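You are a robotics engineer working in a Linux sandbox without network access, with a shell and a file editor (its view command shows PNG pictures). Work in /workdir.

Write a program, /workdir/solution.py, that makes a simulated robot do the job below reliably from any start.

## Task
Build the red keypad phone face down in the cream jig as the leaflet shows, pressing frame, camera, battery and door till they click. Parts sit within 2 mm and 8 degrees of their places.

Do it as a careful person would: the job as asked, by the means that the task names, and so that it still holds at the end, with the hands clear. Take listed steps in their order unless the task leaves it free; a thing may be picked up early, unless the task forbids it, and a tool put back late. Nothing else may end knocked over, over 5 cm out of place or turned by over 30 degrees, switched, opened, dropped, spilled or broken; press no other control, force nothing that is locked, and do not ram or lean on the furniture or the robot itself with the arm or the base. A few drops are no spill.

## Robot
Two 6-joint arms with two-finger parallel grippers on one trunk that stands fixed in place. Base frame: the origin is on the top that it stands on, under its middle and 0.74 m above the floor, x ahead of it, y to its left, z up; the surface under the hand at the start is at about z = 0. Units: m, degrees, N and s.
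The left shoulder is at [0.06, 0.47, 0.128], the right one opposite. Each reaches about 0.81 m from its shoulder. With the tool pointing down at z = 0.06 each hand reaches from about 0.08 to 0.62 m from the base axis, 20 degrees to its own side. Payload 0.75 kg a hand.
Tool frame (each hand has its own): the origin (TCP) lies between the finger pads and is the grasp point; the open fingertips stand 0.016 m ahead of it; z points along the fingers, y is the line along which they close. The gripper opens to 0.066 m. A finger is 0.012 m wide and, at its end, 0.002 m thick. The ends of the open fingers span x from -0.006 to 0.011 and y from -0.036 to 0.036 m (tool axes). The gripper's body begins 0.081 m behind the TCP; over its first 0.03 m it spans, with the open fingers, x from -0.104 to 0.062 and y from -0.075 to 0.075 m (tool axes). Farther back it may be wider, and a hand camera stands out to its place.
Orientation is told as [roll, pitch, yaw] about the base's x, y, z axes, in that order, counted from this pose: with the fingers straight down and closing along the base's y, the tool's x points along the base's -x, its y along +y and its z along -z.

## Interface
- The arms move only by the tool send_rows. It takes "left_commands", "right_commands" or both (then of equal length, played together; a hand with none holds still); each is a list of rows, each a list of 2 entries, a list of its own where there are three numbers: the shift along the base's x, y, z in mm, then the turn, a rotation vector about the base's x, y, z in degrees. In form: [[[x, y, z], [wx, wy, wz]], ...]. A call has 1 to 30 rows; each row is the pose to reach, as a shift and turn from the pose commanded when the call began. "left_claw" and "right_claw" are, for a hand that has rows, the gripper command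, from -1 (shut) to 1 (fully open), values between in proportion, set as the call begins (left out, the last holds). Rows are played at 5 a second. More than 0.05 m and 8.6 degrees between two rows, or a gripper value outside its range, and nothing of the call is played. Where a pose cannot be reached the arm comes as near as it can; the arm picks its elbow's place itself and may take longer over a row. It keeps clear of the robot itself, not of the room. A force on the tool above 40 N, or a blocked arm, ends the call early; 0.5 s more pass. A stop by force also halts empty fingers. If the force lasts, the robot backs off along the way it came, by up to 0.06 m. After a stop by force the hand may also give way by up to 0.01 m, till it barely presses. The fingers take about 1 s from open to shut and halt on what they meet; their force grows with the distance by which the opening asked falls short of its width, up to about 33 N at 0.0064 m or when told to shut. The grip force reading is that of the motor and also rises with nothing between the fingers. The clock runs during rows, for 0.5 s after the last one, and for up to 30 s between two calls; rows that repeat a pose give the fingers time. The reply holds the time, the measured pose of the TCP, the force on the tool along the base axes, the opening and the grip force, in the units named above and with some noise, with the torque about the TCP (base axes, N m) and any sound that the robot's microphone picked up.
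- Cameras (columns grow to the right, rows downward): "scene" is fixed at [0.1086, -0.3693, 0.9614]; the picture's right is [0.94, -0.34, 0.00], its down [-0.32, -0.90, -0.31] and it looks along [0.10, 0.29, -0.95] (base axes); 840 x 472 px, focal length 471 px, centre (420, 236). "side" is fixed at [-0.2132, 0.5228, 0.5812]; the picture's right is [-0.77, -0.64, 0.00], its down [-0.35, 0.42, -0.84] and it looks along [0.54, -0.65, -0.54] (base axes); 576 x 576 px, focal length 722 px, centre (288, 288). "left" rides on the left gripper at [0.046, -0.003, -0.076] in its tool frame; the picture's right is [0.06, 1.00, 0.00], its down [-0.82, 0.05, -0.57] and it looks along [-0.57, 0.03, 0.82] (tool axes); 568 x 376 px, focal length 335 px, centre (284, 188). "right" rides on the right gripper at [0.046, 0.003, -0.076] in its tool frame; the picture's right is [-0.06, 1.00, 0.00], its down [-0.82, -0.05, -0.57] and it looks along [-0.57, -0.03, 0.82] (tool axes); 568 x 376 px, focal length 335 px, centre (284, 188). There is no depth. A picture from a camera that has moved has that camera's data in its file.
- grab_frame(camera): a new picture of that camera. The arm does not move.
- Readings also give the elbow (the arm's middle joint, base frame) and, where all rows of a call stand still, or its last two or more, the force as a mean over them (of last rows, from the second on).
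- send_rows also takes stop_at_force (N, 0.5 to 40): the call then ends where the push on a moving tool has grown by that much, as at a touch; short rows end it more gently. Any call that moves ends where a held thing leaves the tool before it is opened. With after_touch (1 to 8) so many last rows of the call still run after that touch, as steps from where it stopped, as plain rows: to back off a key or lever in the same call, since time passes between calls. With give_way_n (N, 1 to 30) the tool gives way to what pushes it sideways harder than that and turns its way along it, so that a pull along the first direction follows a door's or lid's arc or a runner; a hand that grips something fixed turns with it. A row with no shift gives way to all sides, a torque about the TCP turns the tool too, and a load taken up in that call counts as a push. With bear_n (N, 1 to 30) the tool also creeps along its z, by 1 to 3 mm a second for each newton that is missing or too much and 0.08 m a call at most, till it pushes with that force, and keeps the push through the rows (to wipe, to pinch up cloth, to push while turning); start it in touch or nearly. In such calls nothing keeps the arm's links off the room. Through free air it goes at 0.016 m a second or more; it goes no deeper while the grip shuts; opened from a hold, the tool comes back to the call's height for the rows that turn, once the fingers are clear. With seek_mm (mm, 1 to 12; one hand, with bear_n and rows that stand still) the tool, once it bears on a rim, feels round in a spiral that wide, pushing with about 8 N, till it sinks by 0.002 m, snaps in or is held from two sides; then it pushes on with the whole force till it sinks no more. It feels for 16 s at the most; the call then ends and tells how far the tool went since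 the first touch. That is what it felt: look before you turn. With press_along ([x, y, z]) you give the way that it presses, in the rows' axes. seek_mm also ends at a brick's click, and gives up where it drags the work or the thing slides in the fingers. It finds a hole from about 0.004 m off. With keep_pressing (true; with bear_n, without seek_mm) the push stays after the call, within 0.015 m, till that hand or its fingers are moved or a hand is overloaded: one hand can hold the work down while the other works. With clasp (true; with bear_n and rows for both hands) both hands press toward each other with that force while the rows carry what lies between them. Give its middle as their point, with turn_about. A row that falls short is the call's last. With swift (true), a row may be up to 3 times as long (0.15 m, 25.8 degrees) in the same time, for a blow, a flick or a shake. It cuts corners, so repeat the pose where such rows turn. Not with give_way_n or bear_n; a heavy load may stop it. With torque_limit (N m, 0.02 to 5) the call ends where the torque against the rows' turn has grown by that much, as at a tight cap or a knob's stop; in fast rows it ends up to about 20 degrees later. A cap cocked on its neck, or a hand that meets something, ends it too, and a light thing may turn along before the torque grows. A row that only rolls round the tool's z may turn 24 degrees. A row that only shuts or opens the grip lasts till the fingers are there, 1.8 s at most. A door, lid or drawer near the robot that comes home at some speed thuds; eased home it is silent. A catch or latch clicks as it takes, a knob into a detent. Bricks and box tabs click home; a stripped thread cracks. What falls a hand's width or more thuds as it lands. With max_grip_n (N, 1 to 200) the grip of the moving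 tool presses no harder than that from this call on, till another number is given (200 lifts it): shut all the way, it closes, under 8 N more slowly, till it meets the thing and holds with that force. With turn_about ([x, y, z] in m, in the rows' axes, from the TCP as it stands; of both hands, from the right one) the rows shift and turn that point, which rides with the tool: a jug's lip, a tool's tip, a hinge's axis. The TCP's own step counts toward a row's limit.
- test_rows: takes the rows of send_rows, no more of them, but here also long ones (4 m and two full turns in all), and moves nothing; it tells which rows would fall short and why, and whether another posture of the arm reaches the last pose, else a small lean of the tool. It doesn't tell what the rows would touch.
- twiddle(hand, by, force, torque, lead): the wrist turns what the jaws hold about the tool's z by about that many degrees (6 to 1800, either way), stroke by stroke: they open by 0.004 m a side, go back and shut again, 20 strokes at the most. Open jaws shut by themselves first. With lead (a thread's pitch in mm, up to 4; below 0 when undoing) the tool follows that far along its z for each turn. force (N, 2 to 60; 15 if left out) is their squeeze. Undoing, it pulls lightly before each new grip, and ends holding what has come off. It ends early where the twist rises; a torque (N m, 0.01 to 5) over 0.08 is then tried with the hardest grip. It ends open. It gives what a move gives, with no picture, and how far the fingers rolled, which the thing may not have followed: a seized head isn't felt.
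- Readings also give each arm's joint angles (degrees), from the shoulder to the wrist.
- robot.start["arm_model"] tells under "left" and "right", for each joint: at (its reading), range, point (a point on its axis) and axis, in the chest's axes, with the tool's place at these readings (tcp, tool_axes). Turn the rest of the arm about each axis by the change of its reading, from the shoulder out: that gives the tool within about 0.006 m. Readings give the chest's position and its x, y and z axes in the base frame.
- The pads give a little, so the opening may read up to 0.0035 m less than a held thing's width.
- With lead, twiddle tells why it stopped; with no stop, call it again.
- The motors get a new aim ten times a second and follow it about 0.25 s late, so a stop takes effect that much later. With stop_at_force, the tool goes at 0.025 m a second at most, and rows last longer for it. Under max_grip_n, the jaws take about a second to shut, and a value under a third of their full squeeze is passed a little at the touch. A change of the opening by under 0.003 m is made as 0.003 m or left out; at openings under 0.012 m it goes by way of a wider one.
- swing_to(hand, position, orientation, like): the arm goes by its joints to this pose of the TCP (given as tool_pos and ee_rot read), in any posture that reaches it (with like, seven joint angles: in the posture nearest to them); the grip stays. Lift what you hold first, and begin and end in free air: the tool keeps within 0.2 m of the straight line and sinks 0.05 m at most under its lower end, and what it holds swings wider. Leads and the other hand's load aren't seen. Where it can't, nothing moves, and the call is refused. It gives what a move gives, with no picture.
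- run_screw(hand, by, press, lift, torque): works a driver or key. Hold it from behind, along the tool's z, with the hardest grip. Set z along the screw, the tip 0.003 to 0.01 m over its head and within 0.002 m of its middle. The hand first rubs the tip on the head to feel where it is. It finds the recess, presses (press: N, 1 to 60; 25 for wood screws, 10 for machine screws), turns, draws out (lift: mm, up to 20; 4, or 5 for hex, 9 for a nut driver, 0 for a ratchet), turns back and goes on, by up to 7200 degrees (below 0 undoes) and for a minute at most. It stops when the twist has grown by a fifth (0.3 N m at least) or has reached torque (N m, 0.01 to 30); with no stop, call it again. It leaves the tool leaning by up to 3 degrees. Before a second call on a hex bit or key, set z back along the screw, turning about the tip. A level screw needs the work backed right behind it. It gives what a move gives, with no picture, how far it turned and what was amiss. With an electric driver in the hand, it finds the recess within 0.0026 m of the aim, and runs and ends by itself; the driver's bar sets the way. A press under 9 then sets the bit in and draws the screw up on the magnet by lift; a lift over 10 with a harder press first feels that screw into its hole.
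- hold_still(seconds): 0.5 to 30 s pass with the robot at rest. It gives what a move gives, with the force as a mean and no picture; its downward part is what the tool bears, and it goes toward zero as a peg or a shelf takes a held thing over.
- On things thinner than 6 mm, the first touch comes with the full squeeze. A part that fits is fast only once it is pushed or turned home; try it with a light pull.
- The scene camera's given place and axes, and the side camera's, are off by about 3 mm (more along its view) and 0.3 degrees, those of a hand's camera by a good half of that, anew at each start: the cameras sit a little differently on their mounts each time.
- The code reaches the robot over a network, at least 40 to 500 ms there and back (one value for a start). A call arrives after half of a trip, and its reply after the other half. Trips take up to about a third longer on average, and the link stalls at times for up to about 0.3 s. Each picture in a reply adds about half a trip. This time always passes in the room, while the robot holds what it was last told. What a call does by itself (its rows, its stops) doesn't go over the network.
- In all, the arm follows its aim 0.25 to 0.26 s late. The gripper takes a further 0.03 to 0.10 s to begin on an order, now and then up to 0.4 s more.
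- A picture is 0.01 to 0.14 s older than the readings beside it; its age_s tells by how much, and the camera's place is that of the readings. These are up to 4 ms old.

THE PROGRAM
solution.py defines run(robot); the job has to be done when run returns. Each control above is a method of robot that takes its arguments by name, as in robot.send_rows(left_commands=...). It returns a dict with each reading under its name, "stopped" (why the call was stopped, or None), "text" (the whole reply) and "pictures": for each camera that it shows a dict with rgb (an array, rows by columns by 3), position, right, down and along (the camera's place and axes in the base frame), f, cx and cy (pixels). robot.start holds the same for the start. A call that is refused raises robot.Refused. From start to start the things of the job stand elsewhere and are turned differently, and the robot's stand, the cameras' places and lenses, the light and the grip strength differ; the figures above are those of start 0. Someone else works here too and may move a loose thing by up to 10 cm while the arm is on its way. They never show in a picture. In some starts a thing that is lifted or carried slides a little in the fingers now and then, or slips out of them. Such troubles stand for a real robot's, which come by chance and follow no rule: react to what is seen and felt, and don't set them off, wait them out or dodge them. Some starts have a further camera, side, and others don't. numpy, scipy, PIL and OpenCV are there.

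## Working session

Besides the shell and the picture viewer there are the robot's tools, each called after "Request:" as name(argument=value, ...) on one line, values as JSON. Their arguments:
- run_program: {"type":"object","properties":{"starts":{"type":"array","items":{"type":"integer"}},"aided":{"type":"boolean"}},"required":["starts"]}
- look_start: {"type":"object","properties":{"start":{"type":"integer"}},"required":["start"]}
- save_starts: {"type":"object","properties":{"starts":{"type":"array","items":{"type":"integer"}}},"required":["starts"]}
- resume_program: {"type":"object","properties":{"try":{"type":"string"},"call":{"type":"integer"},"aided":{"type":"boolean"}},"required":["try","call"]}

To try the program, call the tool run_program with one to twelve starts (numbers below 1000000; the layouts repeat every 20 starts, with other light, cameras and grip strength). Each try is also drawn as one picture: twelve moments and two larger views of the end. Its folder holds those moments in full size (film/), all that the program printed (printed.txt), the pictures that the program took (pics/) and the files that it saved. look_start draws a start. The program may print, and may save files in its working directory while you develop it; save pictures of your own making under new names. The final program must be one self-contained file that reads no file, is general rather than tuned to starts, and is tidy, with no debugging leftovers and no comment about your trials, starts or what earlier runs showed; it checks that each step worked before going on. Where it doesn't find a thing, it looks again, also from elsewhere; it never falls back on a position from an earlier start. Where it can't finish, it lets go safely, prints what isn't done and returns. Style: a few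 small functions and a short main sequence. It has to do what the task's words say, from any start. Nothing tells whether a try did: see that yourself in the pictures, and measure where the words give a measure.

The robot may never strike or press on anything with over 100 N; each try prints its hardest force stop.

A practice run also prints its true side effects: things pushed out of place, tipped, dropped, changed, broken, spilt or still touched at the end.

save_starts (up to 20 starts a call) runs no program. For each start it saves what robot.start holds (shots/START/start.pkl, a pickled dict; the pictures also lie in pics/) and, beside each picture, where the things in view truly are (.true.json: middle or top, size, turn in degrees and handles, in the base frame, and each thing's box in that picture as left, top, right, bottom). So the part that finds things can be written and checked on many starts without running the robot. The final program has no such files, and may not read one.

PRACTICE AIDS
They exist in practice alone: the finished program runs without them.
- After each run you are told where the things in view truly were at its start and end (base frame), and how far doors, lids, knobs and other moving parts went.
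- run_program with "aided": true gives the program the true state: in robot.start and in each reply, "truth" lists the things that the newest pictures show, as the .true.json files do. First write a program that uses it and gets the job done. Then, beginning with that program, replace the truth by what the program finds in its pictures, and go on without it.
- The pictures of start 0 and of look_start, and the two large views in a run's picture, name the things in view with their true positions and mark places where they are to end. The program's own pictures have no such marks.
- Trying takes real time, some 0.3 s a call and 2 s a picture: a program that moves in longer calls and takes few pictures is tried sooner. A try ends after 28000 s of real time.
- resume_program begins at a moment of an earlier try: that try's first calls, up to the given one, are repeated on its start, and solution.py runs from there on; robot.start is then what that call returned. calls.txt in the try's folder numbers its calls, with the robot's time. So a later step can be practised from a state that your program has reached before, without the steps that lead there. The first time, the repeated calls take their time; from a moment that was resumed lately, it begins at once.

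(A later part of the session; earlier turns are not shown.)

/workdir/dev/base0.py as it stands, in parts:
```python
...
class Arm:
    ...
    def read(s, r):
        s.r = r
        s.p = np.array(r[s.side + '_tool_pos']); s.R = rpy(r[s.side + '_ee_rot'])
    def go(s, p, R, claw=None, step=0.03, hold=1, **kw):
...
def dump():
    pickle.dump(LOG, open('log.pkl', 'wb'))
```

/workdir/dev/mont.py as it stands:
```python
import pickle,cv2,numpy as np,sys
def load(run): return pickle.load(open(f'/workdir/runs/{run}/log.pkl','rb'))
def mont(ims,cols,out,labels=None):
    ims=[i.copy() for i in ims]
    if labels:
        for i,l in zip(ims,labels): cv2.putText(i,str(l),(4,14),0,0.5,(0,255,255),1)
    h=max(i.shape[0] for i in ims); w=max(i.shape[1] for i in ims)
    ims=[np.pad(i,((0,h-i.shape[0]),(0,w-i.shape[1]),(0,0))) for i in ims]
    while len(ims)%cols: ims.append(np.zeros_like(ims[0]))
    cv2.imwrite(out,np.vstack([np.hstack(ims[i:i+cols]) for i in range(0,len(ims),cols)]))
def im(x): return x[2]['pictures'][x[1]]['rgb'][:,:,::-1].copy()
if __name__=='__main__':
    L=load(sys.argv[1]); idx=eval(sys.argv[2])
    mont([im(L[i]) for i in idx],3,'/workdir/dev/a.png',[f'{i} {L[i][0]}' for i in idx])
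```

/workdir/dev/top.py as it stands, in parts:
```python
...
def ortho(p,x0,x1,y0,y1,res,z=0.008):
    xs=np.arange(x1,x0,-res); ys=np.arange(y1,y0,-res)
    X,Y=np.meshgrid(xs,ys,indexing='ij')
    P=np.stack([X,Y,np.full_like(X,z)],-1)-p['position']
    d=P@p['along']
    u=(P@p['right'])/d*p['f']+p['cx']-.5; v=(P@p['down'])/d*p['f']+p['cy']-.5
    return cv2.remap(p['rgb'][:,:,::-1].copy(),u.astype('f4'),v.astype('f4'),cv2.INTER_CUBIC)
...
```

View /workdir/dev/a.png

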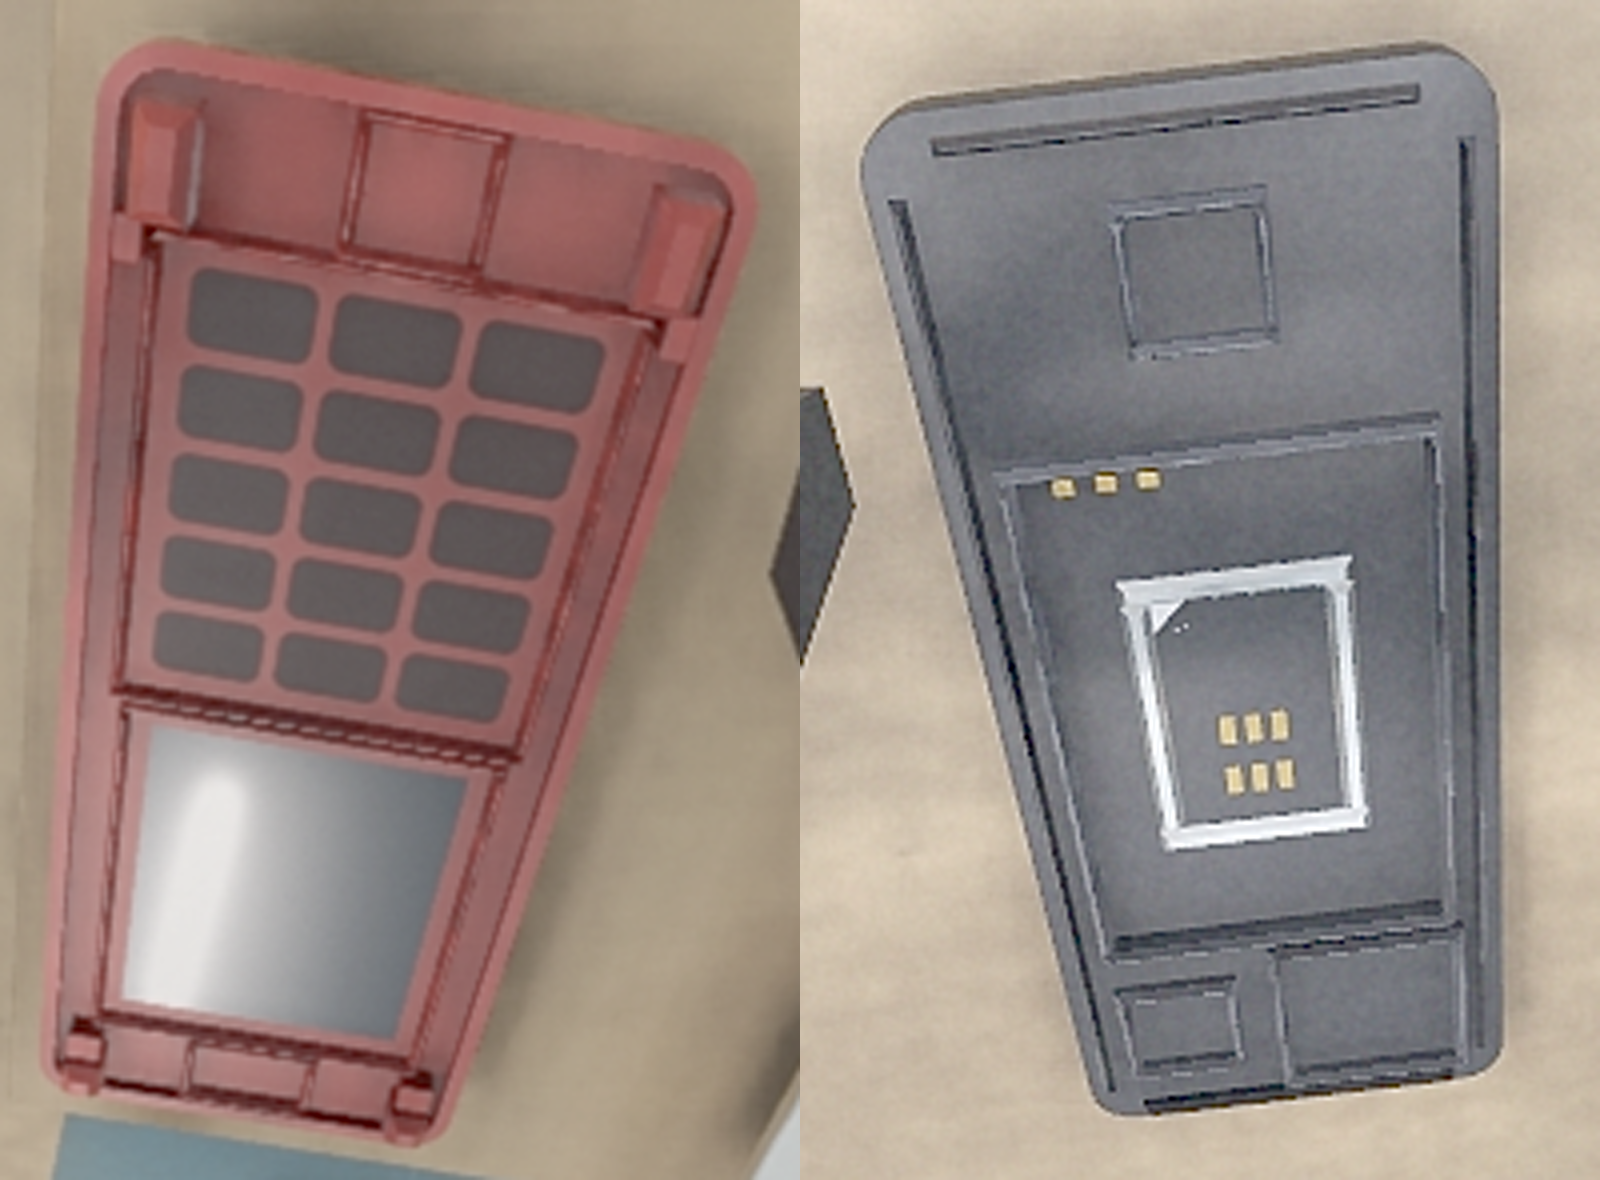

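```bash
cd /workdir && cat > dev/vis.py <<'E'
import pickle,cv2,numpy as np,sys
from scipy.spatial.transform import Rotation as Rot
from mont import *
R0=np.diag([-1.,1.,-1.])
def pose(p=(0,0,0),R=np.eye(3)):
    T=np.eye(4);T[:3,:3]=R;T[:3,3]=p;return T
def rz(a): return Rot.from_euler('z',a,degrees=True).as_matrix()
def inv(T): return np.linalg.inv(T)
def ap(T,P): return P@T[:3,:3].T+T[:3,3]
def twist(x): return pose(x[:3],Rot.from_rotvec(x[3:]).as_matrix())
def campose(p):
    R=np.stack([p['right'],p['down'],p['along']],1);u,_,v=np.linalg.svd(R)
    return pose(np.array(p['position'])*1000,u@v)
def toolpose(r,side): return pose(np.array(r[side+'_tool_pos'])*1000,Rot.from_euler('xyz',r[side+'_ee_rot'],degrees=True).as_matrix()@R0)
F,CX,CY=334.8,283.5,187.5
def proj(Q): return np.stack([Q[...,0]/Q[...,2]*F+CX,Q[...,1]/Q[...,2]*F+CY],-1)
def seg(a,b,z,step=1.5):
    a,b=np.array(a,float),np.array(b,float);L=np.linalg.norm(b-a);n=max(1,int(round(L/step)))
    t=(np.arange(n)+.5)/n;P=a+(b-a)*t[:,None]
    return np.c_[P,np.full(n,z),np.tile((b-a)/L,(n,1)),np.zeros(n)]
def arc(c,r,z,a0=0,a1=360,step=1.5,n=None):
    n=n or max(2,int(round(np.radians(a1-a0)*r/step)));a=np.radians(a0+(a1-a0)*(np.arange(n)+.5)/n)
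    return np.c_[c[0]+r*np.cos(a),c[1]+r*np.sin(a),np.full(n,z),-np.sin(a),np.cos(a),np.zeros(n)]
def rrect(c,s,z,r=0,step=1.5):
    x0,x1,y0,y1=c[0]-s[0]/2,c[0]+s[0]/2,c[1]-s[1]/2,c[1]+s[1]/2;q=max(r,.6)
    o=[seg((x0+q,y0),(x1-q,y0),z,step),seg((x1,y0+q),(x1,y1-q),z,step),seg((x1-q,y1),(x0+q,y1),z,step),seg((x0,y1-q),(x0,y0+q),z,step)]
    if r>=2: o+=[arc((x1-r,y0+r),r,z,270,360),arc((x1-r,y1-r),r,z,0,90),arc((x0+r,y1-r),r,z,90,180),arc((x0+r,y0+r),r,z,180,270)]
    return np.vstack(o)
def prep(rgb): return np.sqrt(cv2.GaussianBlur(rgb.astype('f4'),(0,0),0.6)/255+.02)
def fmask(side):
    m=np.zeros((376,568),'u1')
    a=np.array([[0,185],[175,100],[182,135],[105,376],[0,376]]);b=np.array([[568,165],[404,114],[394,148],[478,376],[568,376]])
    for q in (a,b):
        q=q.copy()
        if side=='right': q[:,0]=572-q[:,0]
        cv2.fillPoly(m,[q],1)
    return cv2.dilate(m,np.ones((9,9),'u1'))
def samp(I,uv): return cv2.remap(I,uv[...,0].astype('f4'),uv[...,1].astype('f4'),cv2.INTER_CUBIC,borderMode=cv2.BORDER_REPLICATE)
def edges(I,mask,T,M,rad):
    Q=ap(T,M[:,:3]);uv=proj(Q);t=proj(ap(T,M[:,:3]+.1*M[:,3:6]))-uv;t/=np.linalg.norm(t,axis=1,keepdims=True)
    n=np.c_[-t[:,1],t[:,0]]
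    s=np.arange(-rad-1,rad+1.01,.25)
    pr=sum(samp(I,uv[:,None]+n[:,None]*s[None,:,None]+t[:,None]*k) for k in(-1,0,1))/3
    g=np.linalg.norm(pr[:,4:]-pr[:,:-4],axis=2);s=s[2:-2]
    pk=(g[:,1:-1]>=g[:,:-2])&(g[:,1:-1]>g[:,2:])
    sc=g[:,1:-1]*pk*np.exp(-.5*(s[1:-1]/(rad*.7))**2)
    i=sc.argmax(1)+1;r=np.arange(len(M));a,b,c=g[r,i-1],g[r,i],g[r,i+1]
    d=s[i]+.25*np.clip(.5*(a-c)/(a-2*b+c-1e-9),-.5,.5)
    ok=(uv[:,0]>3)&(uv[:,0]<564)&(uv[:,1]>3)&(uv[:,1]<372)&(sc.max(1)>.012)
    ok&=mask[np.clip(uv[:,1].astype(int),0,375),np.clip(uv[:,0].astype(int),0,567)]==0
    return Q,uv,n,d,ok,b
def fit(I,mask,T,M,rads=(8,6,4,3,2,2,1.5,1.5),prior=(1/30,1/30,1/30,3,3,3)):
    for rad in rads:
        Q,uv,n,d,ok,b=edges(I,mask,T,M,rad)
        J3=np.c_[n[:,0]*F/Q[:,2],n[:,1]*F/Q[:,2],-(n*(uv-[CX,CY])).sum(1)/Q[:,2]]
        J=np.c_[J3,np.cross(Q-T[:3,3],J3)];x=np.zeros(6)
        for _ in range(6):
            e=d-J@x;w=ok/(1+(e/max(.35,rad*.2))**2)
            x=np.linalg.solve(J.T@(J*w[:,None])+np.diag(prior)**2*10,J.T@(w*d))
        T=pose(T[:3,3]+x[:3],Rot.from_rotvec(x[3:]).as_matrix()@T[:3,:3])
    e=(d-J@x)[ok]
    return T,(np.abs(e)<.7).mean() if len(e) else 0,ok.sum()
def coarse(I,mask,T,M,R=60,rolls=range(-8,9,2)):
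    G=cv2.GaussianBlur(I,(0,0),1.2);gx=cv2.Sobel(G,-1,1,0)/8;gy=cv2.Sobel(G,-1,0,1)/8
    a=(gx*gx-gy*gy).sum(2);b=(2*gx*gy).sum(2);m=np.sqrt((gx*gx+gy*gy).sum(2));k=(1-mask)/(m*(m+.015)+1e-9)
    a=np.pad(cv2.GaussianBlur((a*k).astype('f4'),(0,0),1.2),R+400);b=np.pad(cv2.GaussianBlur((b*k).astype('f4'),(0,0),1.2),R+400);best=(-1e9,)
    for ro in rolls:
      for sc in(.94,.97,1,1.03,1.06):
        T1=T@pose(R=rz(ro));T1[:3,3]*=sc
        uv=proj(ap(T1,M[:,:3]));t=proj(ap(T1,M[:,:3]+.1*M[:,3:6]))-uv;th=np.arctan2(t[:,0],-t[:,1])*2
        S=np.zeros((2*R+1,2*R+1),'f4')
        for (u,v),h in zip(np.round(uv).astype(int)+400,th):
            if 0<=u<568+800 and 0<=v<376+800: S+=a[v:v+2*R+1,u:u+2*R+1]*np.cos(h)+b[v:v+2*R+1,u:u+2*R+1]*np.sin(h)
        if S.max()>best[0]:
            j,i=np.unravel_index(S.argmax(),S.shape);T1[:2,3]+=np.array([i-R,j-R])*T1[2,3]/F;best=(S.max(),T1)
    return best[1]
def rectify(img,T,z,x0,x1,y0,y1,res=.1):
    X,Y=np.meshgrid(np.arange(x0,x1,res)+res/2,np.arange(y1,y0,-res)-res/2)
    return samp(img,proj(ap(T,np.stack([X,Y,np.full_like(X,z)],-1))))
def grid(a,x0,x1,y0,y1,res=.1,st=5):
    a=np.ascontiguousarray(a)
    for x in range(int(np.ceil(x0/st))*st,int(x1)+1,st):
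        u=int((x-x0)/res);cv2.line(a,(u,0),(u,8),(0,255,255),1);cv2.putText(a,str(x),(u-8,20),0,.35,(0,255,255),1)
    for y in range(int(np.ceil(y0/st))*st,int(y1)+1,st):
        v=int((y1-y)/res);cv2.line(a,(0,v),(8,v),(0,255,255),1);cv2.putText(a,str(y),(10,v+4),0,.35,(0,255,255),1)
    return a
def gam(a,g): return ((a.astype('f4')/255)**g*255).astype('u1')
def draw(img,T,M,k=1,col=(0,255,0)):
    for u in proj(ap(T,M[:,:3])): cv2.circle(img,tuple(np.round(((u+.5)*k-.5)*16).astype(int).tolist()),10,col,-1,cv2.LINE_AA,4)
    return img
def truth(x,n):
    t=[t for t in x[2]['truth'] if t['name']==n][0];c=np.array(t['centre'])*1000;c[2]=t['foot_top_z'][0]*1000
    return pose(c,rz(t['yaw']))
E
cd dev; cat > m1.py <<'E'
from vis import *
L=load('004_start0')
out=[];Ts={}
for n,idx,zt in (('front housing',[0,1,2,3,4,5],5.5),('middle frame',[22,23,24,25,26,27],7),('keypad circuit board',[6,7,8,9,10,11],1)):
    M=rrect((0,0),(112,48),zt,6) if 'board' not in n else np.vstack([seg((-46,s*21.5),(46,s*21.5),1) for s in (1,-1)]+[seg((s*53,-15),(s*53,15),1) for s in (1,-1)])
    for i in idx:
        x=L[i];p=x[2]['pictures'][x[1]];I=prep(p['rgb']);m=fmask(x[1]);W=truth(x,n)
        T0=inv(campose(p))@W
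        T,q,k=fit(I,m,coarse(I,m,T0,M),M);Ts[i]=T
        C=W@inv(T);D=C@inv(campose(p))
        print(i,n,round(q,2),k,(C[:3,3]-campose(p)[:3,3]).round(1),Rot.from_matrix(D[:3,:3]).as_rotvec(degrees=True).round(1))
        if i in(0,22,6): out.append(grid(gam(rectify(im(x),T,zt-4 if zt>2 else zt,-62,62,-28,28,.08),.6),-62,62,-28,28,.08))
pickle.dump(Ts,open('Ts.pkl','wb'))
mont(out,1,'a.png')
E
python3 m1.py
```

```text
0 front housing 0.96 205 [-3.4  2.5  5.4] [0.1 0.7 4.9]
1 front housing 0.64 138 [ -5.1 -15.    0.4] [ 7.6 -1.1  5.4]
2 front housing 0.61 190 [-7.1  2.7  4.9] [ 0.  -1.3  6.4]
3 front housing 0.97 149 [-2.6  3.2  9.1] [-0.1  0.9  5.3]
4 front housing 0.84 203 [-13.7   0.5   7.3] [ 0.8 -2.3  5.9]
5 front housing 0.95 132 [-2.3 -5.   4.1] [ 0.1 -0.   5.7]
22 middle frame 0.99 206 [ 2.8 -2.1  6.5] [ 7.7  1.6 -2.4]
23 middle frame 0.99 149 [ 4.5  1.  12.7] [ 5.9  1.6 -3.1]
24 middle frame 0.74 188 [-9.4 10.9  7.9] [ 1.8 -3.1 -3.4]
25 middle frame 0.65 132 [ 7.2 38.2 -1.2] [-11.6   2.1  -5.7]
26 middle frame 0.93 199 [-4.9 -1.3  3.5] [ 4.1  2.1 -1.7]
27 middle frame 0.95 128 [-5.2  4.7 -3.5] [ 3.1  2.  -2. ]
6 keypad circuit board 0.84 161 [-9.3  2.3 -2.5] [-0.1 -1.8  4.8]
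7 keypad circuit board 0.8 118 [-8.9 17.6  2.8] [-6.  -2.4  5.4]
8 keypad circuit board 0.9 160 [-6.   3.1 -2.4] [-0.2 -0.8  5.1]
9 keypad circuit board 0.98 115 [ -0.4 -14.   -2.6] [-1.2  1.2  5.1]
10 keypad circuit board 0.91 159 [-4.1  0.9 -0.8] [-1.   2.1  5.5]
11 keypad circuit board 0.85 107 [ -1.8   4.6 -13.4] [-2.3 -3.9  4.8]
```

View /workdir/dev/a.png

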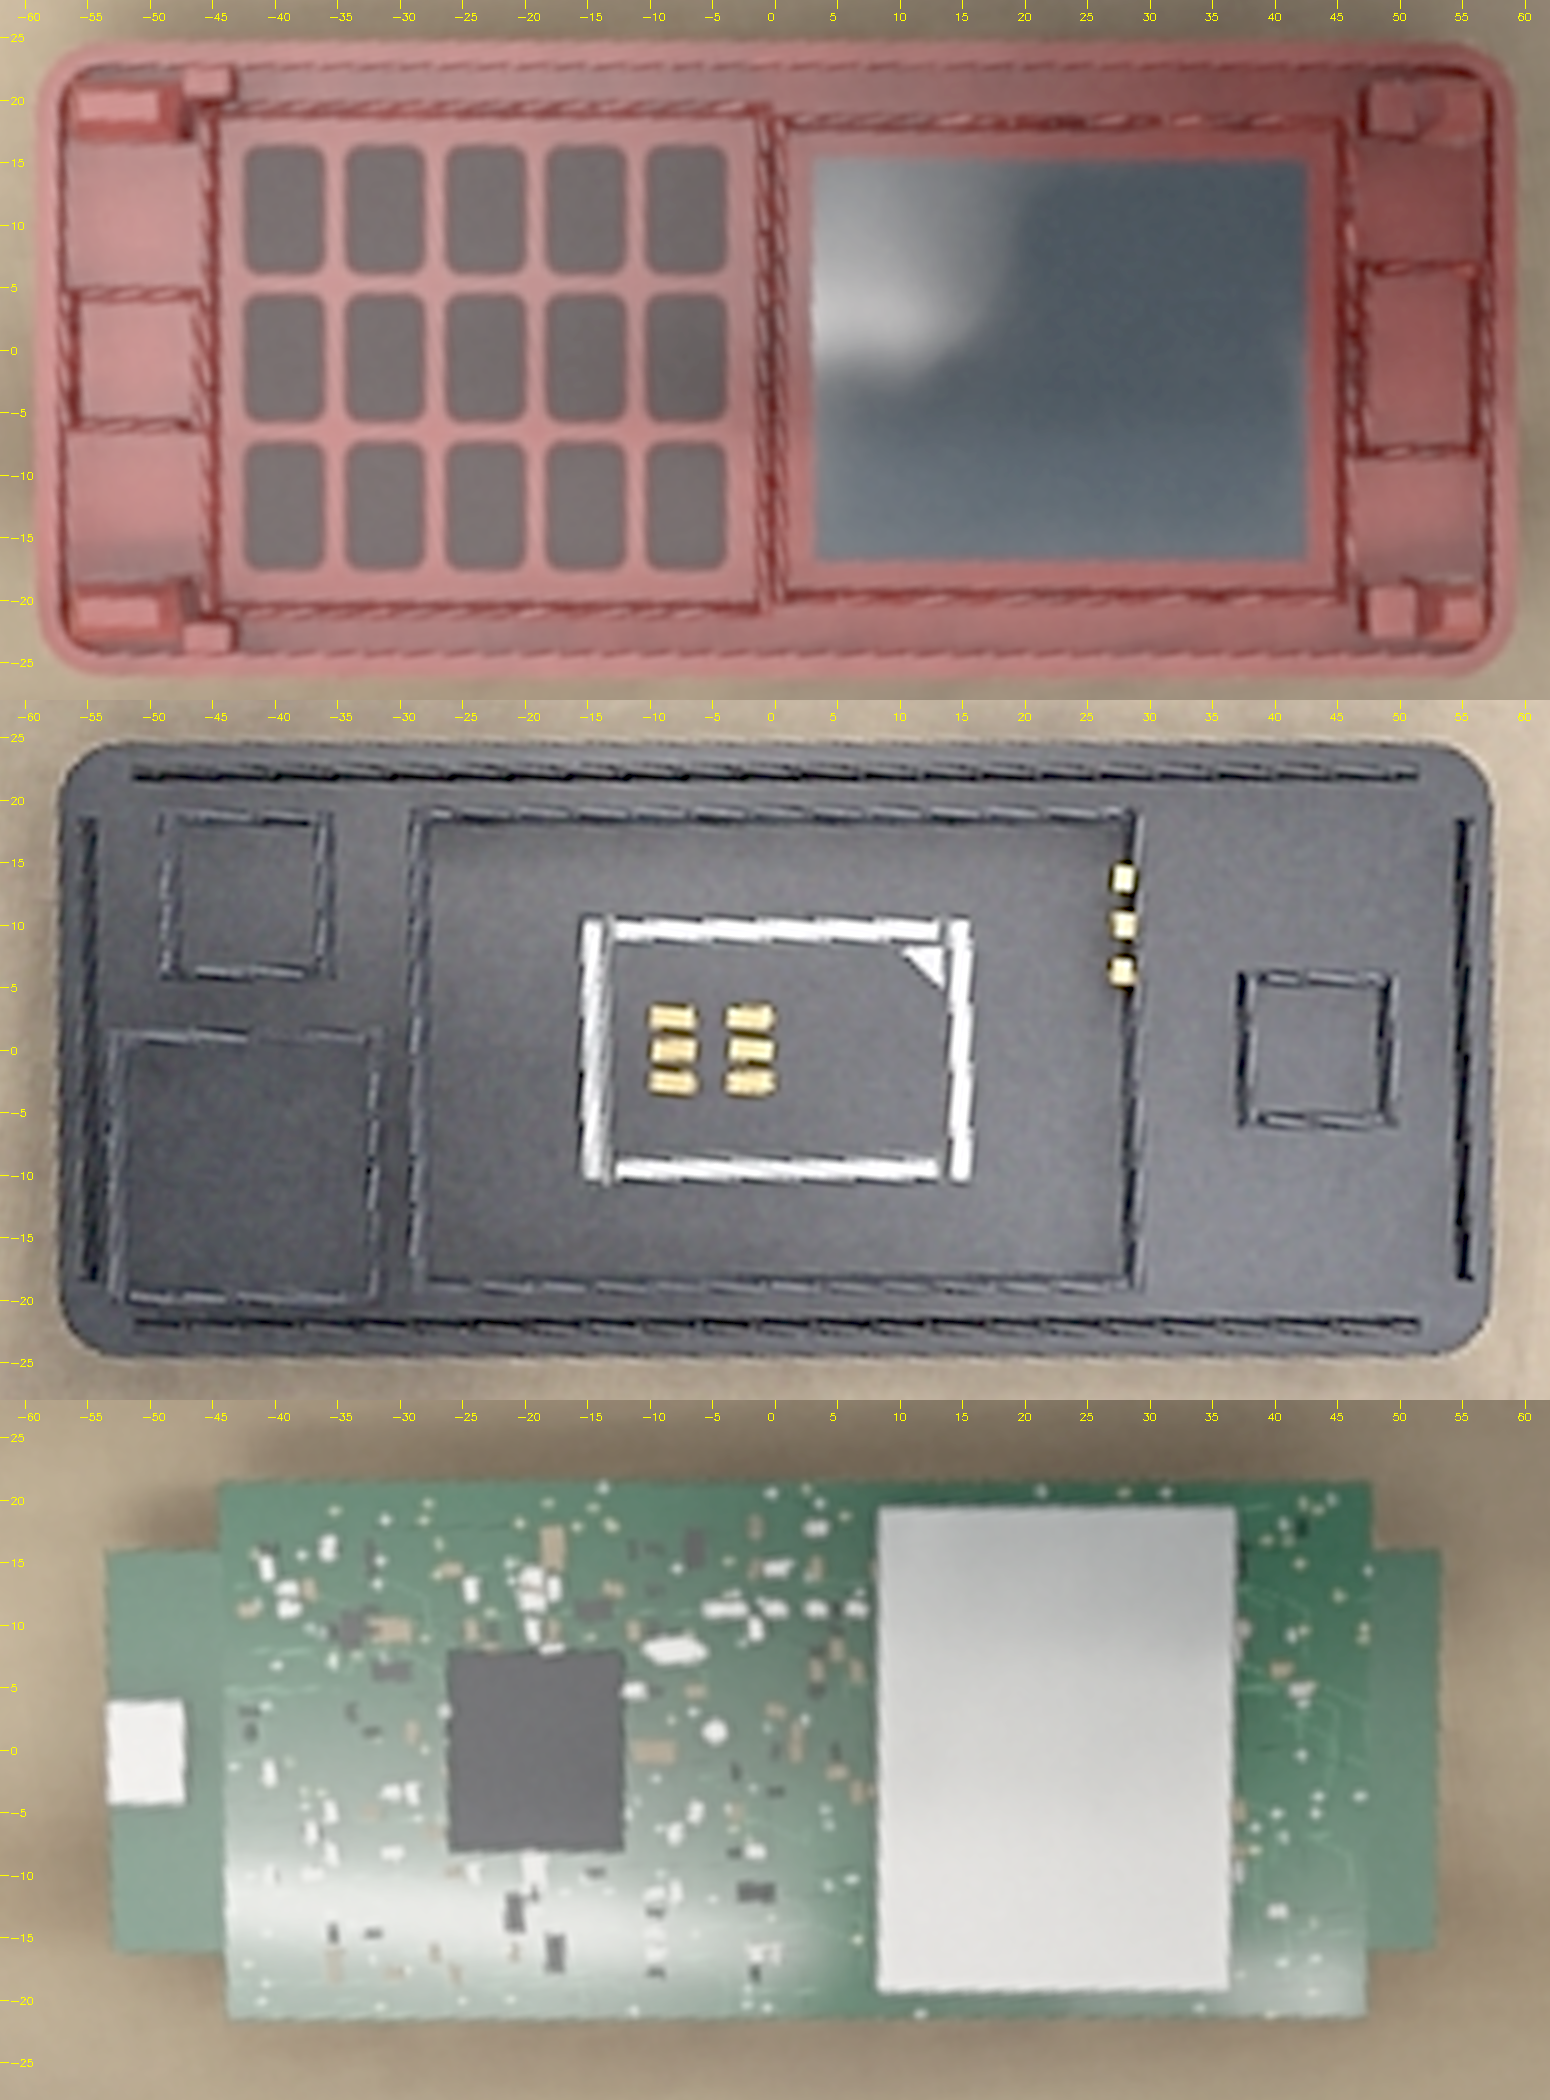

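```bash
cd /workdir && cat > dev/base1.py <<'E'
import pickle, os, time
import numpy as np
import cv2
from scipy.spatial.transform import Rotation as Rot
R0 = np.diag([-1., 1., -1.])
def rpy(a): return Rot.from_euler('xyz', a, degrees=True).as_matrix() @ R0
LOG = []
CAM = np.array([46, 0, -76.]); AL = np.array([-0.57, 0, 0.82])
class Arm:
    def __init__(s, robot, side):
        s.robot, s.side = robot, side
        s.read(robot.start)
        s.cp, s.cR = s.p.copy(), s.R.copy()
    def read(s, r):
        s.r = r
        s.p = np.array(r[s.side + '_tool_pos']) * 1000; s.R = rpy(r[s.side + '_ee_rot'])
        s.f = np.array(r[s.side + '_wrist_force']); s.q = np.array(r[s.side + '_joint angles'])
    def rows(s, rows, claw=None, **kw):
        a = {s.side + '_commands': [[list(map(float, d)), list(map(float, w))] for d, w in rows]}
        if claw is not None: a[s.side + '_claw'] = claw
        r = s.robot.send_rows(**a, **kw)
        s.read(r); s.cp = s.cp + rows[-1][0]; s.cR = Rot.from_rotvec(rows[-1][1], degrees=True).as_matrix() @ s.cR
        extra = [l for l in r['text'].split('\n') if not l.startswith(('t:', 'left', 'right', 'chest'))]
        if extra or r['stopped']: print('  !', r['stopped'], extra)
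        return r
    def go(s, p, R=None, claw=None, step=30, hold=1, **kw):
        R = s.cR if R is None else R
        d = np.array(p) - s.cp; w = Rot.from_matrix(R @ s.cR.T).as_rotvec(degrees=True)
        n = int(max(1, np.ceil(np.linalg.norm(d) / step), np.ceil(np.linalg.norm(w) / 8)))
        return s.rows([[d * k / n, w * k / n] for k in list(range(1, n + 1)) + [n] * hold], claw, **kw)
    def err(s): return np.r_[s.p - s.cp, Rot.from_matrix(s.R @ s.cR.T).as_rotvec(degrees=True)].round(1)
    def pic(s, tag='', cam=None):
        r = s.robot.grab_frame(camera=cam or s.side)
        LOG.append((tag, cam or s.side, r, s.r))
        return r
    def view(s, tag, c, yaw, pitch, dist, claw=None, roll=0):
        R = rpy([roll, pitch, yaw])
        p = np.array(c) - R @ AL * dist - R @ CAM
        if s.cp[2] < 70: s.go(s.cp + [0, 0, 20], hold=0)
        s.go(p, R, claw=claw, hold=3)
        s.pic(tag)
def dump():
    pickle.dump(LOG, open('log.pkl', 'wb'))
E
cat dev/base1.py > solution.py; cat >> solution.py <<'E'
def run(robot):
    t0 = time.time()
    L, Rr = Arm(robot, 'left'), Arm(robot, 'right')
    T = {t['name']: np.array(t['centre']) * 1000 for t in robot.start['truth']}
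    Rr.go([300, -400, 250], rpy([0, 0, 0]))
    c = T['front housing']
    L.go([c[0], c[1], 120], rpy([0, 0, -85]))
    L.view('h', c, -85, 0, 135)
    p0, Rz = L.cp.copy(), L.cR.copy()
    for ax in range(3):
        e = np.eye(3)[ax]
        for sg in (1, -1):
            L.go(p0 + e * sg * 8); L.go(p0, hold=3); L.pic('bl t%d %d' % (ax, sg)); print('t', ax, sg, L.err(), L.f)
    for ax in range(3):
        e = np.eye(3)[ax]
        for sg in (1, -1):
            L.go(p0, Rot.from_rotvec(e * sg * 6, degrees=True).as_matrix() @ Rz); L.go(p0, Rz, hold=3); L.pic('bl r%d %d' % (ax, sg)); print('r', ax, sg, L.err(), L.f)
    for ax in range(3):
        e = np.eye(3)[ax]; out = []
        for k in list(range(0, 7)) + list(range(5, -7, -1)):
            L.go(p0 + e * k * .5, hold=0); out.append((L.p - p0)[ax].round(1).item())
        print('steps', ax, out)
    for k in range(4):
        v = np.random.RandomState(k).randn(3); v *= 4 / np.linalg.norm(v)
        L.go(p0 + v * 2)
        d = p0 - L.cp
        L.rows([[d + np.array([1, 1, 1.]) * 3 * (-.75) ** j, np.zeros(3)] for j in range(10)] + [[d, np.zeros(3)]] * 2); print('dither', L.err(), L.f)
    for yaw, pitch, dist in ((-85, 35, 140), (-85, -25, 150), (-40, 0, 150), (5, 0, 140), (5, -25, 150), (-130, 0, 150), (-175, 0, 140), (-175, -25, 150), (50, 0, 150), (-85, 15, 190)):
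        L.view('h', c, yaw, pitch, dist)
    for n in ['keypad circuit board', 'rubber keymat', 'display module']:
        for yaw, pitch, dist in ((-85, 30, 140), (-85, -25, 150), (5, -25, 150), (-150, 0, 150)):
            L.view(n, T[n], yaw, pitch, dist)
    jig = [260, 10, 10]
    for yaw, pitch, dist in ((-90, 20, 180), (-90, 0, 160), (-90, -30, 170), (0, -30, 170), (-45, 0, 160), (-135, 0, 160)):
        L.view('jig', jig, yaw, pitch, dist)
    L.go([260, 200, 150], rpy([0, 0, -90]))
    for cl in (1, .5, 0, -.3, -.6, -.75, -1):
        L.rows([[np.zeros(3), np.zeros(3)]] * 5, claw=cl); L.pic('claw'); print(cl, L.r['left_gripper_width'], L.r['left_grasp_force'])
    dump()
    print(time.time() - t0)
E
```

```text
(no output)
```

Request:
run_program(starts=[0], aided=true)

```text
start 0: the program ran to its end; ended at 200 s after 201 calls; force stops 0; side effects: none; picture: runs/005_start0/film.png
truly, at the start (base frame, m): front housing middle [0.211, 0.177, 0.02], turned -85.0 degrees; rubber keymat middle [0.286, 0.221, 0.018], turned -85.0 degrees; display module middle [0.292, 0.145, 0.018], turned -85.0 degrees; earpiece middle [0.202, -0.135, 0.018], turned -71.0 degrees; microphone middle [0.218, -0.182, 0.018], turned -71.0 degrees; keypad circuit board middle [0.368, 0.191, 0.017], turned -85.0 degrees; loudspeaker middle [0.272, -0.111, 0.018], turned -71.0 degrees; vibration motor middle [0.29, -0.163, 0.018], turned -71.0 degrees; sim card middle [0.306, -0.211, 0.016], turned -71.0 degrees; middle frame middle [0.235, -0.363, 0.005], turned 177.0 degrees; camera module middle [0.234, -0.23, 0.019], turned -71.0 degrees; keypad battery middle [0.362, -0.133, 0.019], turned -71.0 degrees; battery door middle [0.39, 0.03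, 0.004], turned 2.0 degrees; housing parts rest middle [0.291, 0.184, 0.008], turned -85.0 degrees; small parts rest middle [0.296, -0.156, 0.008], turned -71.0 degrees; keypad phone leaflet middle [0.609, -0.037, 0.133], turned -88.0 degrees
truly, at the end (base frame, m): front housing middle [0.211, 0.177, 0.02], turned -85.0 degrees; rubber keymat middle [0.286, 0.221, 0.018], turned -85.0 degrees; display module middle [0.292, 0.145, 0.018], turned -85.0 degrees; earpiece middle [0.202, -0.135, 0.018], turned -71.0 degrees; microphone middle [0.218, -0.182, 0.018], turned -71.0 degrees; keypad circuit board middle [0.368, 0.191, 0.017], turned -85.0 degrees; loudspeaker middle [0.272, -0.111, 0.018], turned -71.0 degrees; vibration motor middle [0.29, -0.163, 0.018], turned -71.0 degrees; sim card middle [0.306, -0.211, 0.016], turned -71.0 degrees; middle frame middle [0.235, -0.363, 0.005], turned 177.0 degrees; camera module middle [0.234, -0.23, 0.019], turned -71.0 degrees; keypad battery middle [0.362, -0.133, 0.019], turned -71.0 degrees; battery door middle [0.39, 0.03, 0.004], turned 2.0 degrees; housing parts rest middle [0.291, 0.184, 0.008], turned -85.0 degrees; charge indicator middle [0.235, 0.365, 0.014], turned -90.0 degrees; torch module middle [0.29, 0.365, 0.014], turned -90.0 degrees
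t 0 1 [ 0.3  4.   5.7 -0.   1.5  0. ] [ 1.9 -1.1  0.1]
t 0 -1 [-4.   4.7  5.1  0.1  1.5 -0.1] [-2.3  2.   1. ]
t 1 1 [-1.2  5.9  5.1 -0.   1.5  0. ] [-1.5  3.8 -0.6]
t 1 -1 [-2.1  1.3  3.8  0.1  1.6 -0.1] [ 2.  -5.3 -0.3]
t 2 1 [-1.8  0.8  8.2 -0.6  1.2 -0.1] [ 0.1 -0.9  3.1]
t 2 -1 [-3.8  4.6  1.2  0.5  1.9 -0.1] [ 0.5 -0.6 -1.8]
r 0 1 [-1.8  0.5  5.2  0.3  1.5 -0.2] [ 2.2 -5.1 -0.6]
r 0 -1 [-1.1  5.5  5.5  0.   1.8  0.1] [-1.4  4.3 -0.9]
r 1 1 [ 0.4  1.7  5.5 -0.2  1.9  0. ] [ 3.  -3.9 -0.2]
r 1 -1 [-3.8  3.9  5.2 -0.   1.6  0. ] [-3.9  4.6  0.2]
r 2 1 [-2.9  4.2  5.3  0.1  1.4  0.3] [-2.4  2.  -0.2]
r 2 -1 [-3.3  3.8  5.1  0.1  1.6 -0.4] [-1.4  1.   0.3]
steps 0 [-3.2, -3.1, -3.1, -3.1, -2.7, -2.4, -1.5, -1.4, -1.3, -1.3, -1.2, -1.2, -1.2, -1.4, -2.1, -2.3, -2.3, -2.4, -2.5]
steps 1 [3.4, 3.4, 3.4, 3.4, 3.5, 3.6, 3.7, 3.7, 3.8, 3.9, 4.0, 4.1, 4.2, 4.1, 4.0, 3.9, 3.8, 3.7, 2.9]
steps 2 [5.5, 5.4, 5.4, 5.5, 5.4, 5.5, 5.6, 5.7, 5.7, 5.8, 5.8, 6.0, 5.9, 5.9, 5.8, 5.7, 5.6, 5.5, 5.4]
dither [-0.8  2.   6.2 -0.2  1.4 -0. ] [ 1.1 -2.1  0.1]
dither [-0.4  2.   5.1 -0.   1.5  0. ] [ 2.4 -3.6 -1.4]
dither [-3.   5.7  2.8  0.6  1.9 -0.1] [-0.4  1.7 -0.8]
dither [-1.2  3.9  4.6  0.3  1.6  0. ] [ 1.6 -0.4 -1.1]
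1 0.0659 0.0
0.5 0.0499 0.0
0 0.0331 0.1
-0.3 0.023 0.0
-0.6 0.0129 0.1
-0.75 0.0082 0.0
-1 0.0 25.5
220.85550737380981
```

```bash
cd /workdir/dev && cat >> vis.py <<'E'
def flag(M,k): return np.c_[M,np.full(len(M),k)]
def visible(T,M):
    if M.shape[1]<7: return np.ones(len(M),bool)
    c=inv(T)[:3,3];nr=np.c_[M[:,4],-M[:,3]];v=c-M[:,:3];f=(nr*v[:,:2]).sum(1)/np.linalg.norm(v,axis=1)
    return (M[:,6]==0)|((M[:,6]==1)&(f<-.02))|((M[:,6]==2)&(f>.15))
def ba(views,Ts,fn,par,free,rads=(3,2,2,1.5,1.5,1.2),verbose=True):
    """views: list of (I,mask); Ts: poses cam<-obj"""
    par=dict(par);Ts=list(Ts);n=len(Ts);m=len(free)
    for rad in rads:
        M=fn(par);D=[]
        for k in free:
            q=dict(par);q[k]+=1e-3;M2=fn(q)
            if len(M2)!=len(M): q[k]-=2e-3;D.append((M[:,:3]-fn(q)[:,:3])/1e-3)
            else: D.append((M2[:,:3]-M[:,:3])/1e-3)
        D=np.array(D).reshape(m,len(M),3);rows=[]
        for (I,mask),T in zip(views,Ts):
            Q,uv,nn,d,ok,b=edges(I,mask,T,M,rad);ok&=visible(T,M)
            J3=np.c_[nn[:,0]*F/Q[:,2],nn[:,1]*F/Q[:,2],-(nn*(uv-[CX,CY])).sum(1)/Q[:,2]]
            rows.append((np.c_[J3,np.cross(Q-T[:3,3],J3),np.einsum('knj,nj->nk',D,J3@T[:3,:3])][ok],d[ok]))
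        x=np.zeros(6*n+m)
        for _ in range(8):
            H=np.eye(6*n+m)*1e-3;H[6*n:,6*n:]+=np.eye(m)*.3;g=np.zeros(6*n+m);es=[]
            for i,(J,d) in enumerate(rows):
                ix=np.r_[6*i:6*i+6,6*n:6*n+m];e=d-J@x[ix];w=1/(1+(e/max(.3,rad*.2))**2);es.append(e)
                H[np.ix_(ix,ix)]+=J.T@(J*w[:,None]);g[ix]+=J.T@(w*d)
            x=np.linalg.solve(H,g)
        Ts=[pose(T[:3,3]+x[6*i:6*i+3],Rot.from_rotvec(x[6*i+3:6*i+6]).as_matrix()@T[:3,:3]) for i,T in enumerate(Ts)]
        for k,v in zip(free,x[6*n:]): par[k]+=v
    sd=np.sqrt(np.diag(np.linalg.inv(H)))[6*n:]*.3
    if verbose:
        print(' '.join('%s=%.2f(%.2f)'%(k,par[k],s) for k,s in zip(free,sd)))
        print('med',[round(float(np.median(abs(e))),2) if len(e) else None for e in es])
    return Ts,par
E
cat > m2.py <<'E'
from vis import *
L=load('004_start0')[:6]+[x for x in load('005_start0') if x[0]=='h' or x[0].startswith('bl')]
def fn(p):
    o=[flag(rrect((p['kx']+p['px']*i,p['py']*j),(p['kw'],p['kh']),p['zk'],1.5),0) for i in range(-2,3) for j in(-1,0,1)]
    o+=[flag(rrect((p['wx'],0),(p['ww'],p['wh']),p['zw']),0),flag(rrect((0,0),(112,48),p['zt'],p['r']),1),flag(rrect((0,0),(112,48),p['zb'],p['r']),2)]
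    return np.vstack(o)
par=dict(kx=-22.6,px=7.8,py=11.5,kw=6.3,kh=10.1,zk=1.3,wx=22.3,ww=38.5,wh=31.5,zw=1.3,zt=5.5,r=5.5,zb=0)
V=[];Ts=[]
for x in L:
    p=x[2]['pictures'][x[1]];I=prep(p['rgb']);m=fmask(x[1]);W=truth(x,'front housing')
    T0=inv(campose(p))@W;M=fn(par);M=M[visible(T0,M)]
    T,q,k=fit(I,m,coarse(I,m,T0,M),M,rads=(3,3,2,2,1.5));V.append((I,m));Ts.append(T)
Ts,par=ba(V,Ts,fn,par,[k for k in par if k!='zt'])
for x,T in zip(L,Ts):
    p=x[2]['pictures'][x[1]];W=truth(x,'front housing');C=W@inv(T);D=C@inv(campose(p));tp=toolpose(x[3],x[1])
    print(x[0][:9].ljust(9),((D@tp)[:3,3]-tp[:3,3]).round(1),Rot.from_matrix(tp[:3,:3].T@D[:3,:3]@tp[:3,:3]).as_rotvec(degrees=True).round(1),x[3]['left_joint angles'])
pickle.dump((L,Ts),open('hous.pkl','wb'))
E
python3 m2.py
```

```text
kx=-22.34(0.01) px=7.71(0.00) py=11.32(0.01) kw=6.31(0.00) kh=10.00(0.01) zk=3.52(0.02) wx=21.91(0.01) ww=37.98(0.02) wh=30.87(0.01) zw=3.45(0.02) r=5.36(0.03) zb=4.19(0.05)
med [0.16, 0.12, 0.15, 0.13, 0.13, 0.11, 0.11, 0.11, 0.12, 0.12, 0.27, 0.26, 0.12, 0.28, 0.11, 0.28, 0.12, 0.11, 0.27, 0.13, 0.22, 0.11, 0.12, 0.3, 0.1, 0.14, 0.25, 0.11, 0.13]
front hou [-4.9  5.2  2.2] [ 3.  -2.4 -3.4] [67.4, 22.0, 0.0, 95.6, -8.4, 96.1, -15.7]
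front hou [-3.2  2.7  0.9] [ 3.7  0.5 -3.6] [69.2, 30.0, 0.0, 88.3, -7.7, 95.6, -14.0]
front hou [-4.1  2.8  1. ] [ 3.4 -0.1 -4. ] [67.7, 24.6, 0.0, 97.7, -8.5, 91.3, -15.1]
front hou [-5.2  2.9  0.3] [ 2.9 -0.3 -4.5] [65.8, 19.7, 0.0, 106.0, -9.6, 87.8, -16.1]
front hou [-2.6  0.6  0.6] [ 2.2 -0.5 -5.8] [60.2, 1.5, 0.0, 125.3, 1.4, 53.6, -25.8]
front hou [2.2 1.5 0.7] [-0.6  3.2 -5.9] [67.2, 2.9, 0.0, 123.4, -0.4, 52.7, 72.3]
h         [-3.   0.4  0.6] [ 2.4 -0.5 -5.7] [60.0, -1.6, 0.0, 125.7, 1.5, 56.6, -26.0]
bl t0 1   [-3.1  0.3  0.7] [ 2.4 -0.5 -5.7] [59.2, -1.3, 0.0, 125.6, 1.5, 56.4, -26.7]
bl t0 -1  [-3.   0.1  0.7] [ 2.3 -0.5 -5.7] [59.8, -1.6, 0.0, 126.2, 1.5, 56.3, -26.2]
bl t1 1   [-3.   0.5  0.6] [ 2.3 -0.5 -5.7] [59.3, -1.6, 0.0, 126.2, 1.5, 56.2, -26.6]
bl t1 -1  [-4.4  0.8  4.2] [ 1.6  1.1 -6.1] [59.9, -0.8, 0.0, 125.5, 1.6, 56.2, -26.2]
bl t2 1   [-4.5  0.7  4.3] [ 1.5  1.1 -6. ] [59.8, -1.7, 0.0, 125.5, 1.6, 56.3, -26.2]
bl t2 -1  [-3.   0.4  0.9] [ 2.4 -0.5 -5.7] [59.8, -0.8, 0.0, 126.1, 1.6, 56.1, -26.2]
bl r0 1   [-4.6  0.7  4.6] [ 1.6  1.1 -6.1] [60.0, -0.7, 0.0, 125.1, 1.4, 56.7, -26.0]
bl r0 -1  [-3.   0.4  0.8] [ 2.4 -0.5 -5.7] [59.1, -1.5, 0.0, 125.9, 1.8, 56.6, -26.8]
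bl r1 1   [-4.1  0.7  4.5] [ 1.6  1.1 -6.1] [59.2, -0.9, 0.0, 125.2, 2.0, 56.6, -27.0]
bl r1 -1  [-3.   0.2  0.6] [ 2.4 -0.5 -5.7] [59.8, -1.5, 0.0, 126.1, 1.7, 56.3, -26.2]
bl r2 1   [-2.9  0.4  0.5] [ 2.4 -0.5 -5.7] [59.8, -1.5, 0.0, 126.0, 1.4, 56.3, -25.7]
bl r2 -1  [-4.3  0.7  4.7] [ 1.6  1.1 -6.1] [59.8, -1.4, 0.0, 125.9, 1.6, 56.5, -26.6]
h         [-4.6  5.2  1.8] [ 3.4 -2.3 -3.5] [67.2, 21.7, 0.0, 97.0, -8.6, 95.4, -15.4]
h         [ 0.6  2.5 10.2] [ 1.8  1.3 -6.2] [46.8, -14.0, 0.0, 145.7, 30.9, 33.4, -62.4]
h         [-2.1  0.2  0.5] [ 1.5  1.4 -5.6] [64.9, -5.1, 0.0, 127.3, 0.7, 57.4, 24.3]
h         [1.7 1.4 0.7] [-0.6  3.3 -5.7] [68.3, 0.3, 0.0, 123.1, -0.5, 56.5, 73.5]
h         [ 5.6  6.6 -3.4] [-3.9  0.7 -4.5] [88.0, 2.1, 0.0, 127.5, -31.5, 55.3, 111.9]
h         [-3.6  1.8  1.2] [ 1.5 -2.4 -5.5] [55.9, 0.4, 0.0, 120.9, 1.1, 60.7, -75.1]
h         [-0.   3.9 -0.8] [-0.1 -6.8 -5.2] [57.4, 6.2, 0.0, 115.3, 0.1, 61.2, -117.0]
h         [-4.6 -0.6  9.5] [-1.7  1.8 -4.4] [44.3, 18.8, 0.0, 103.9, 18.6, 77.2, -138.5]
h         [-1.6  2.6  3.4] [-2.8 -1.4 -4.5] [55.3, 16.2, 0.0, 102.2, 8.4, 79.2, -174.9]
h         [-0.5  2.8  3.8] [-3.6 -1.6 -4.4] [55.4, 14.8, 0.0, 100.5, 8.0, 83.0, -175.1]
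```

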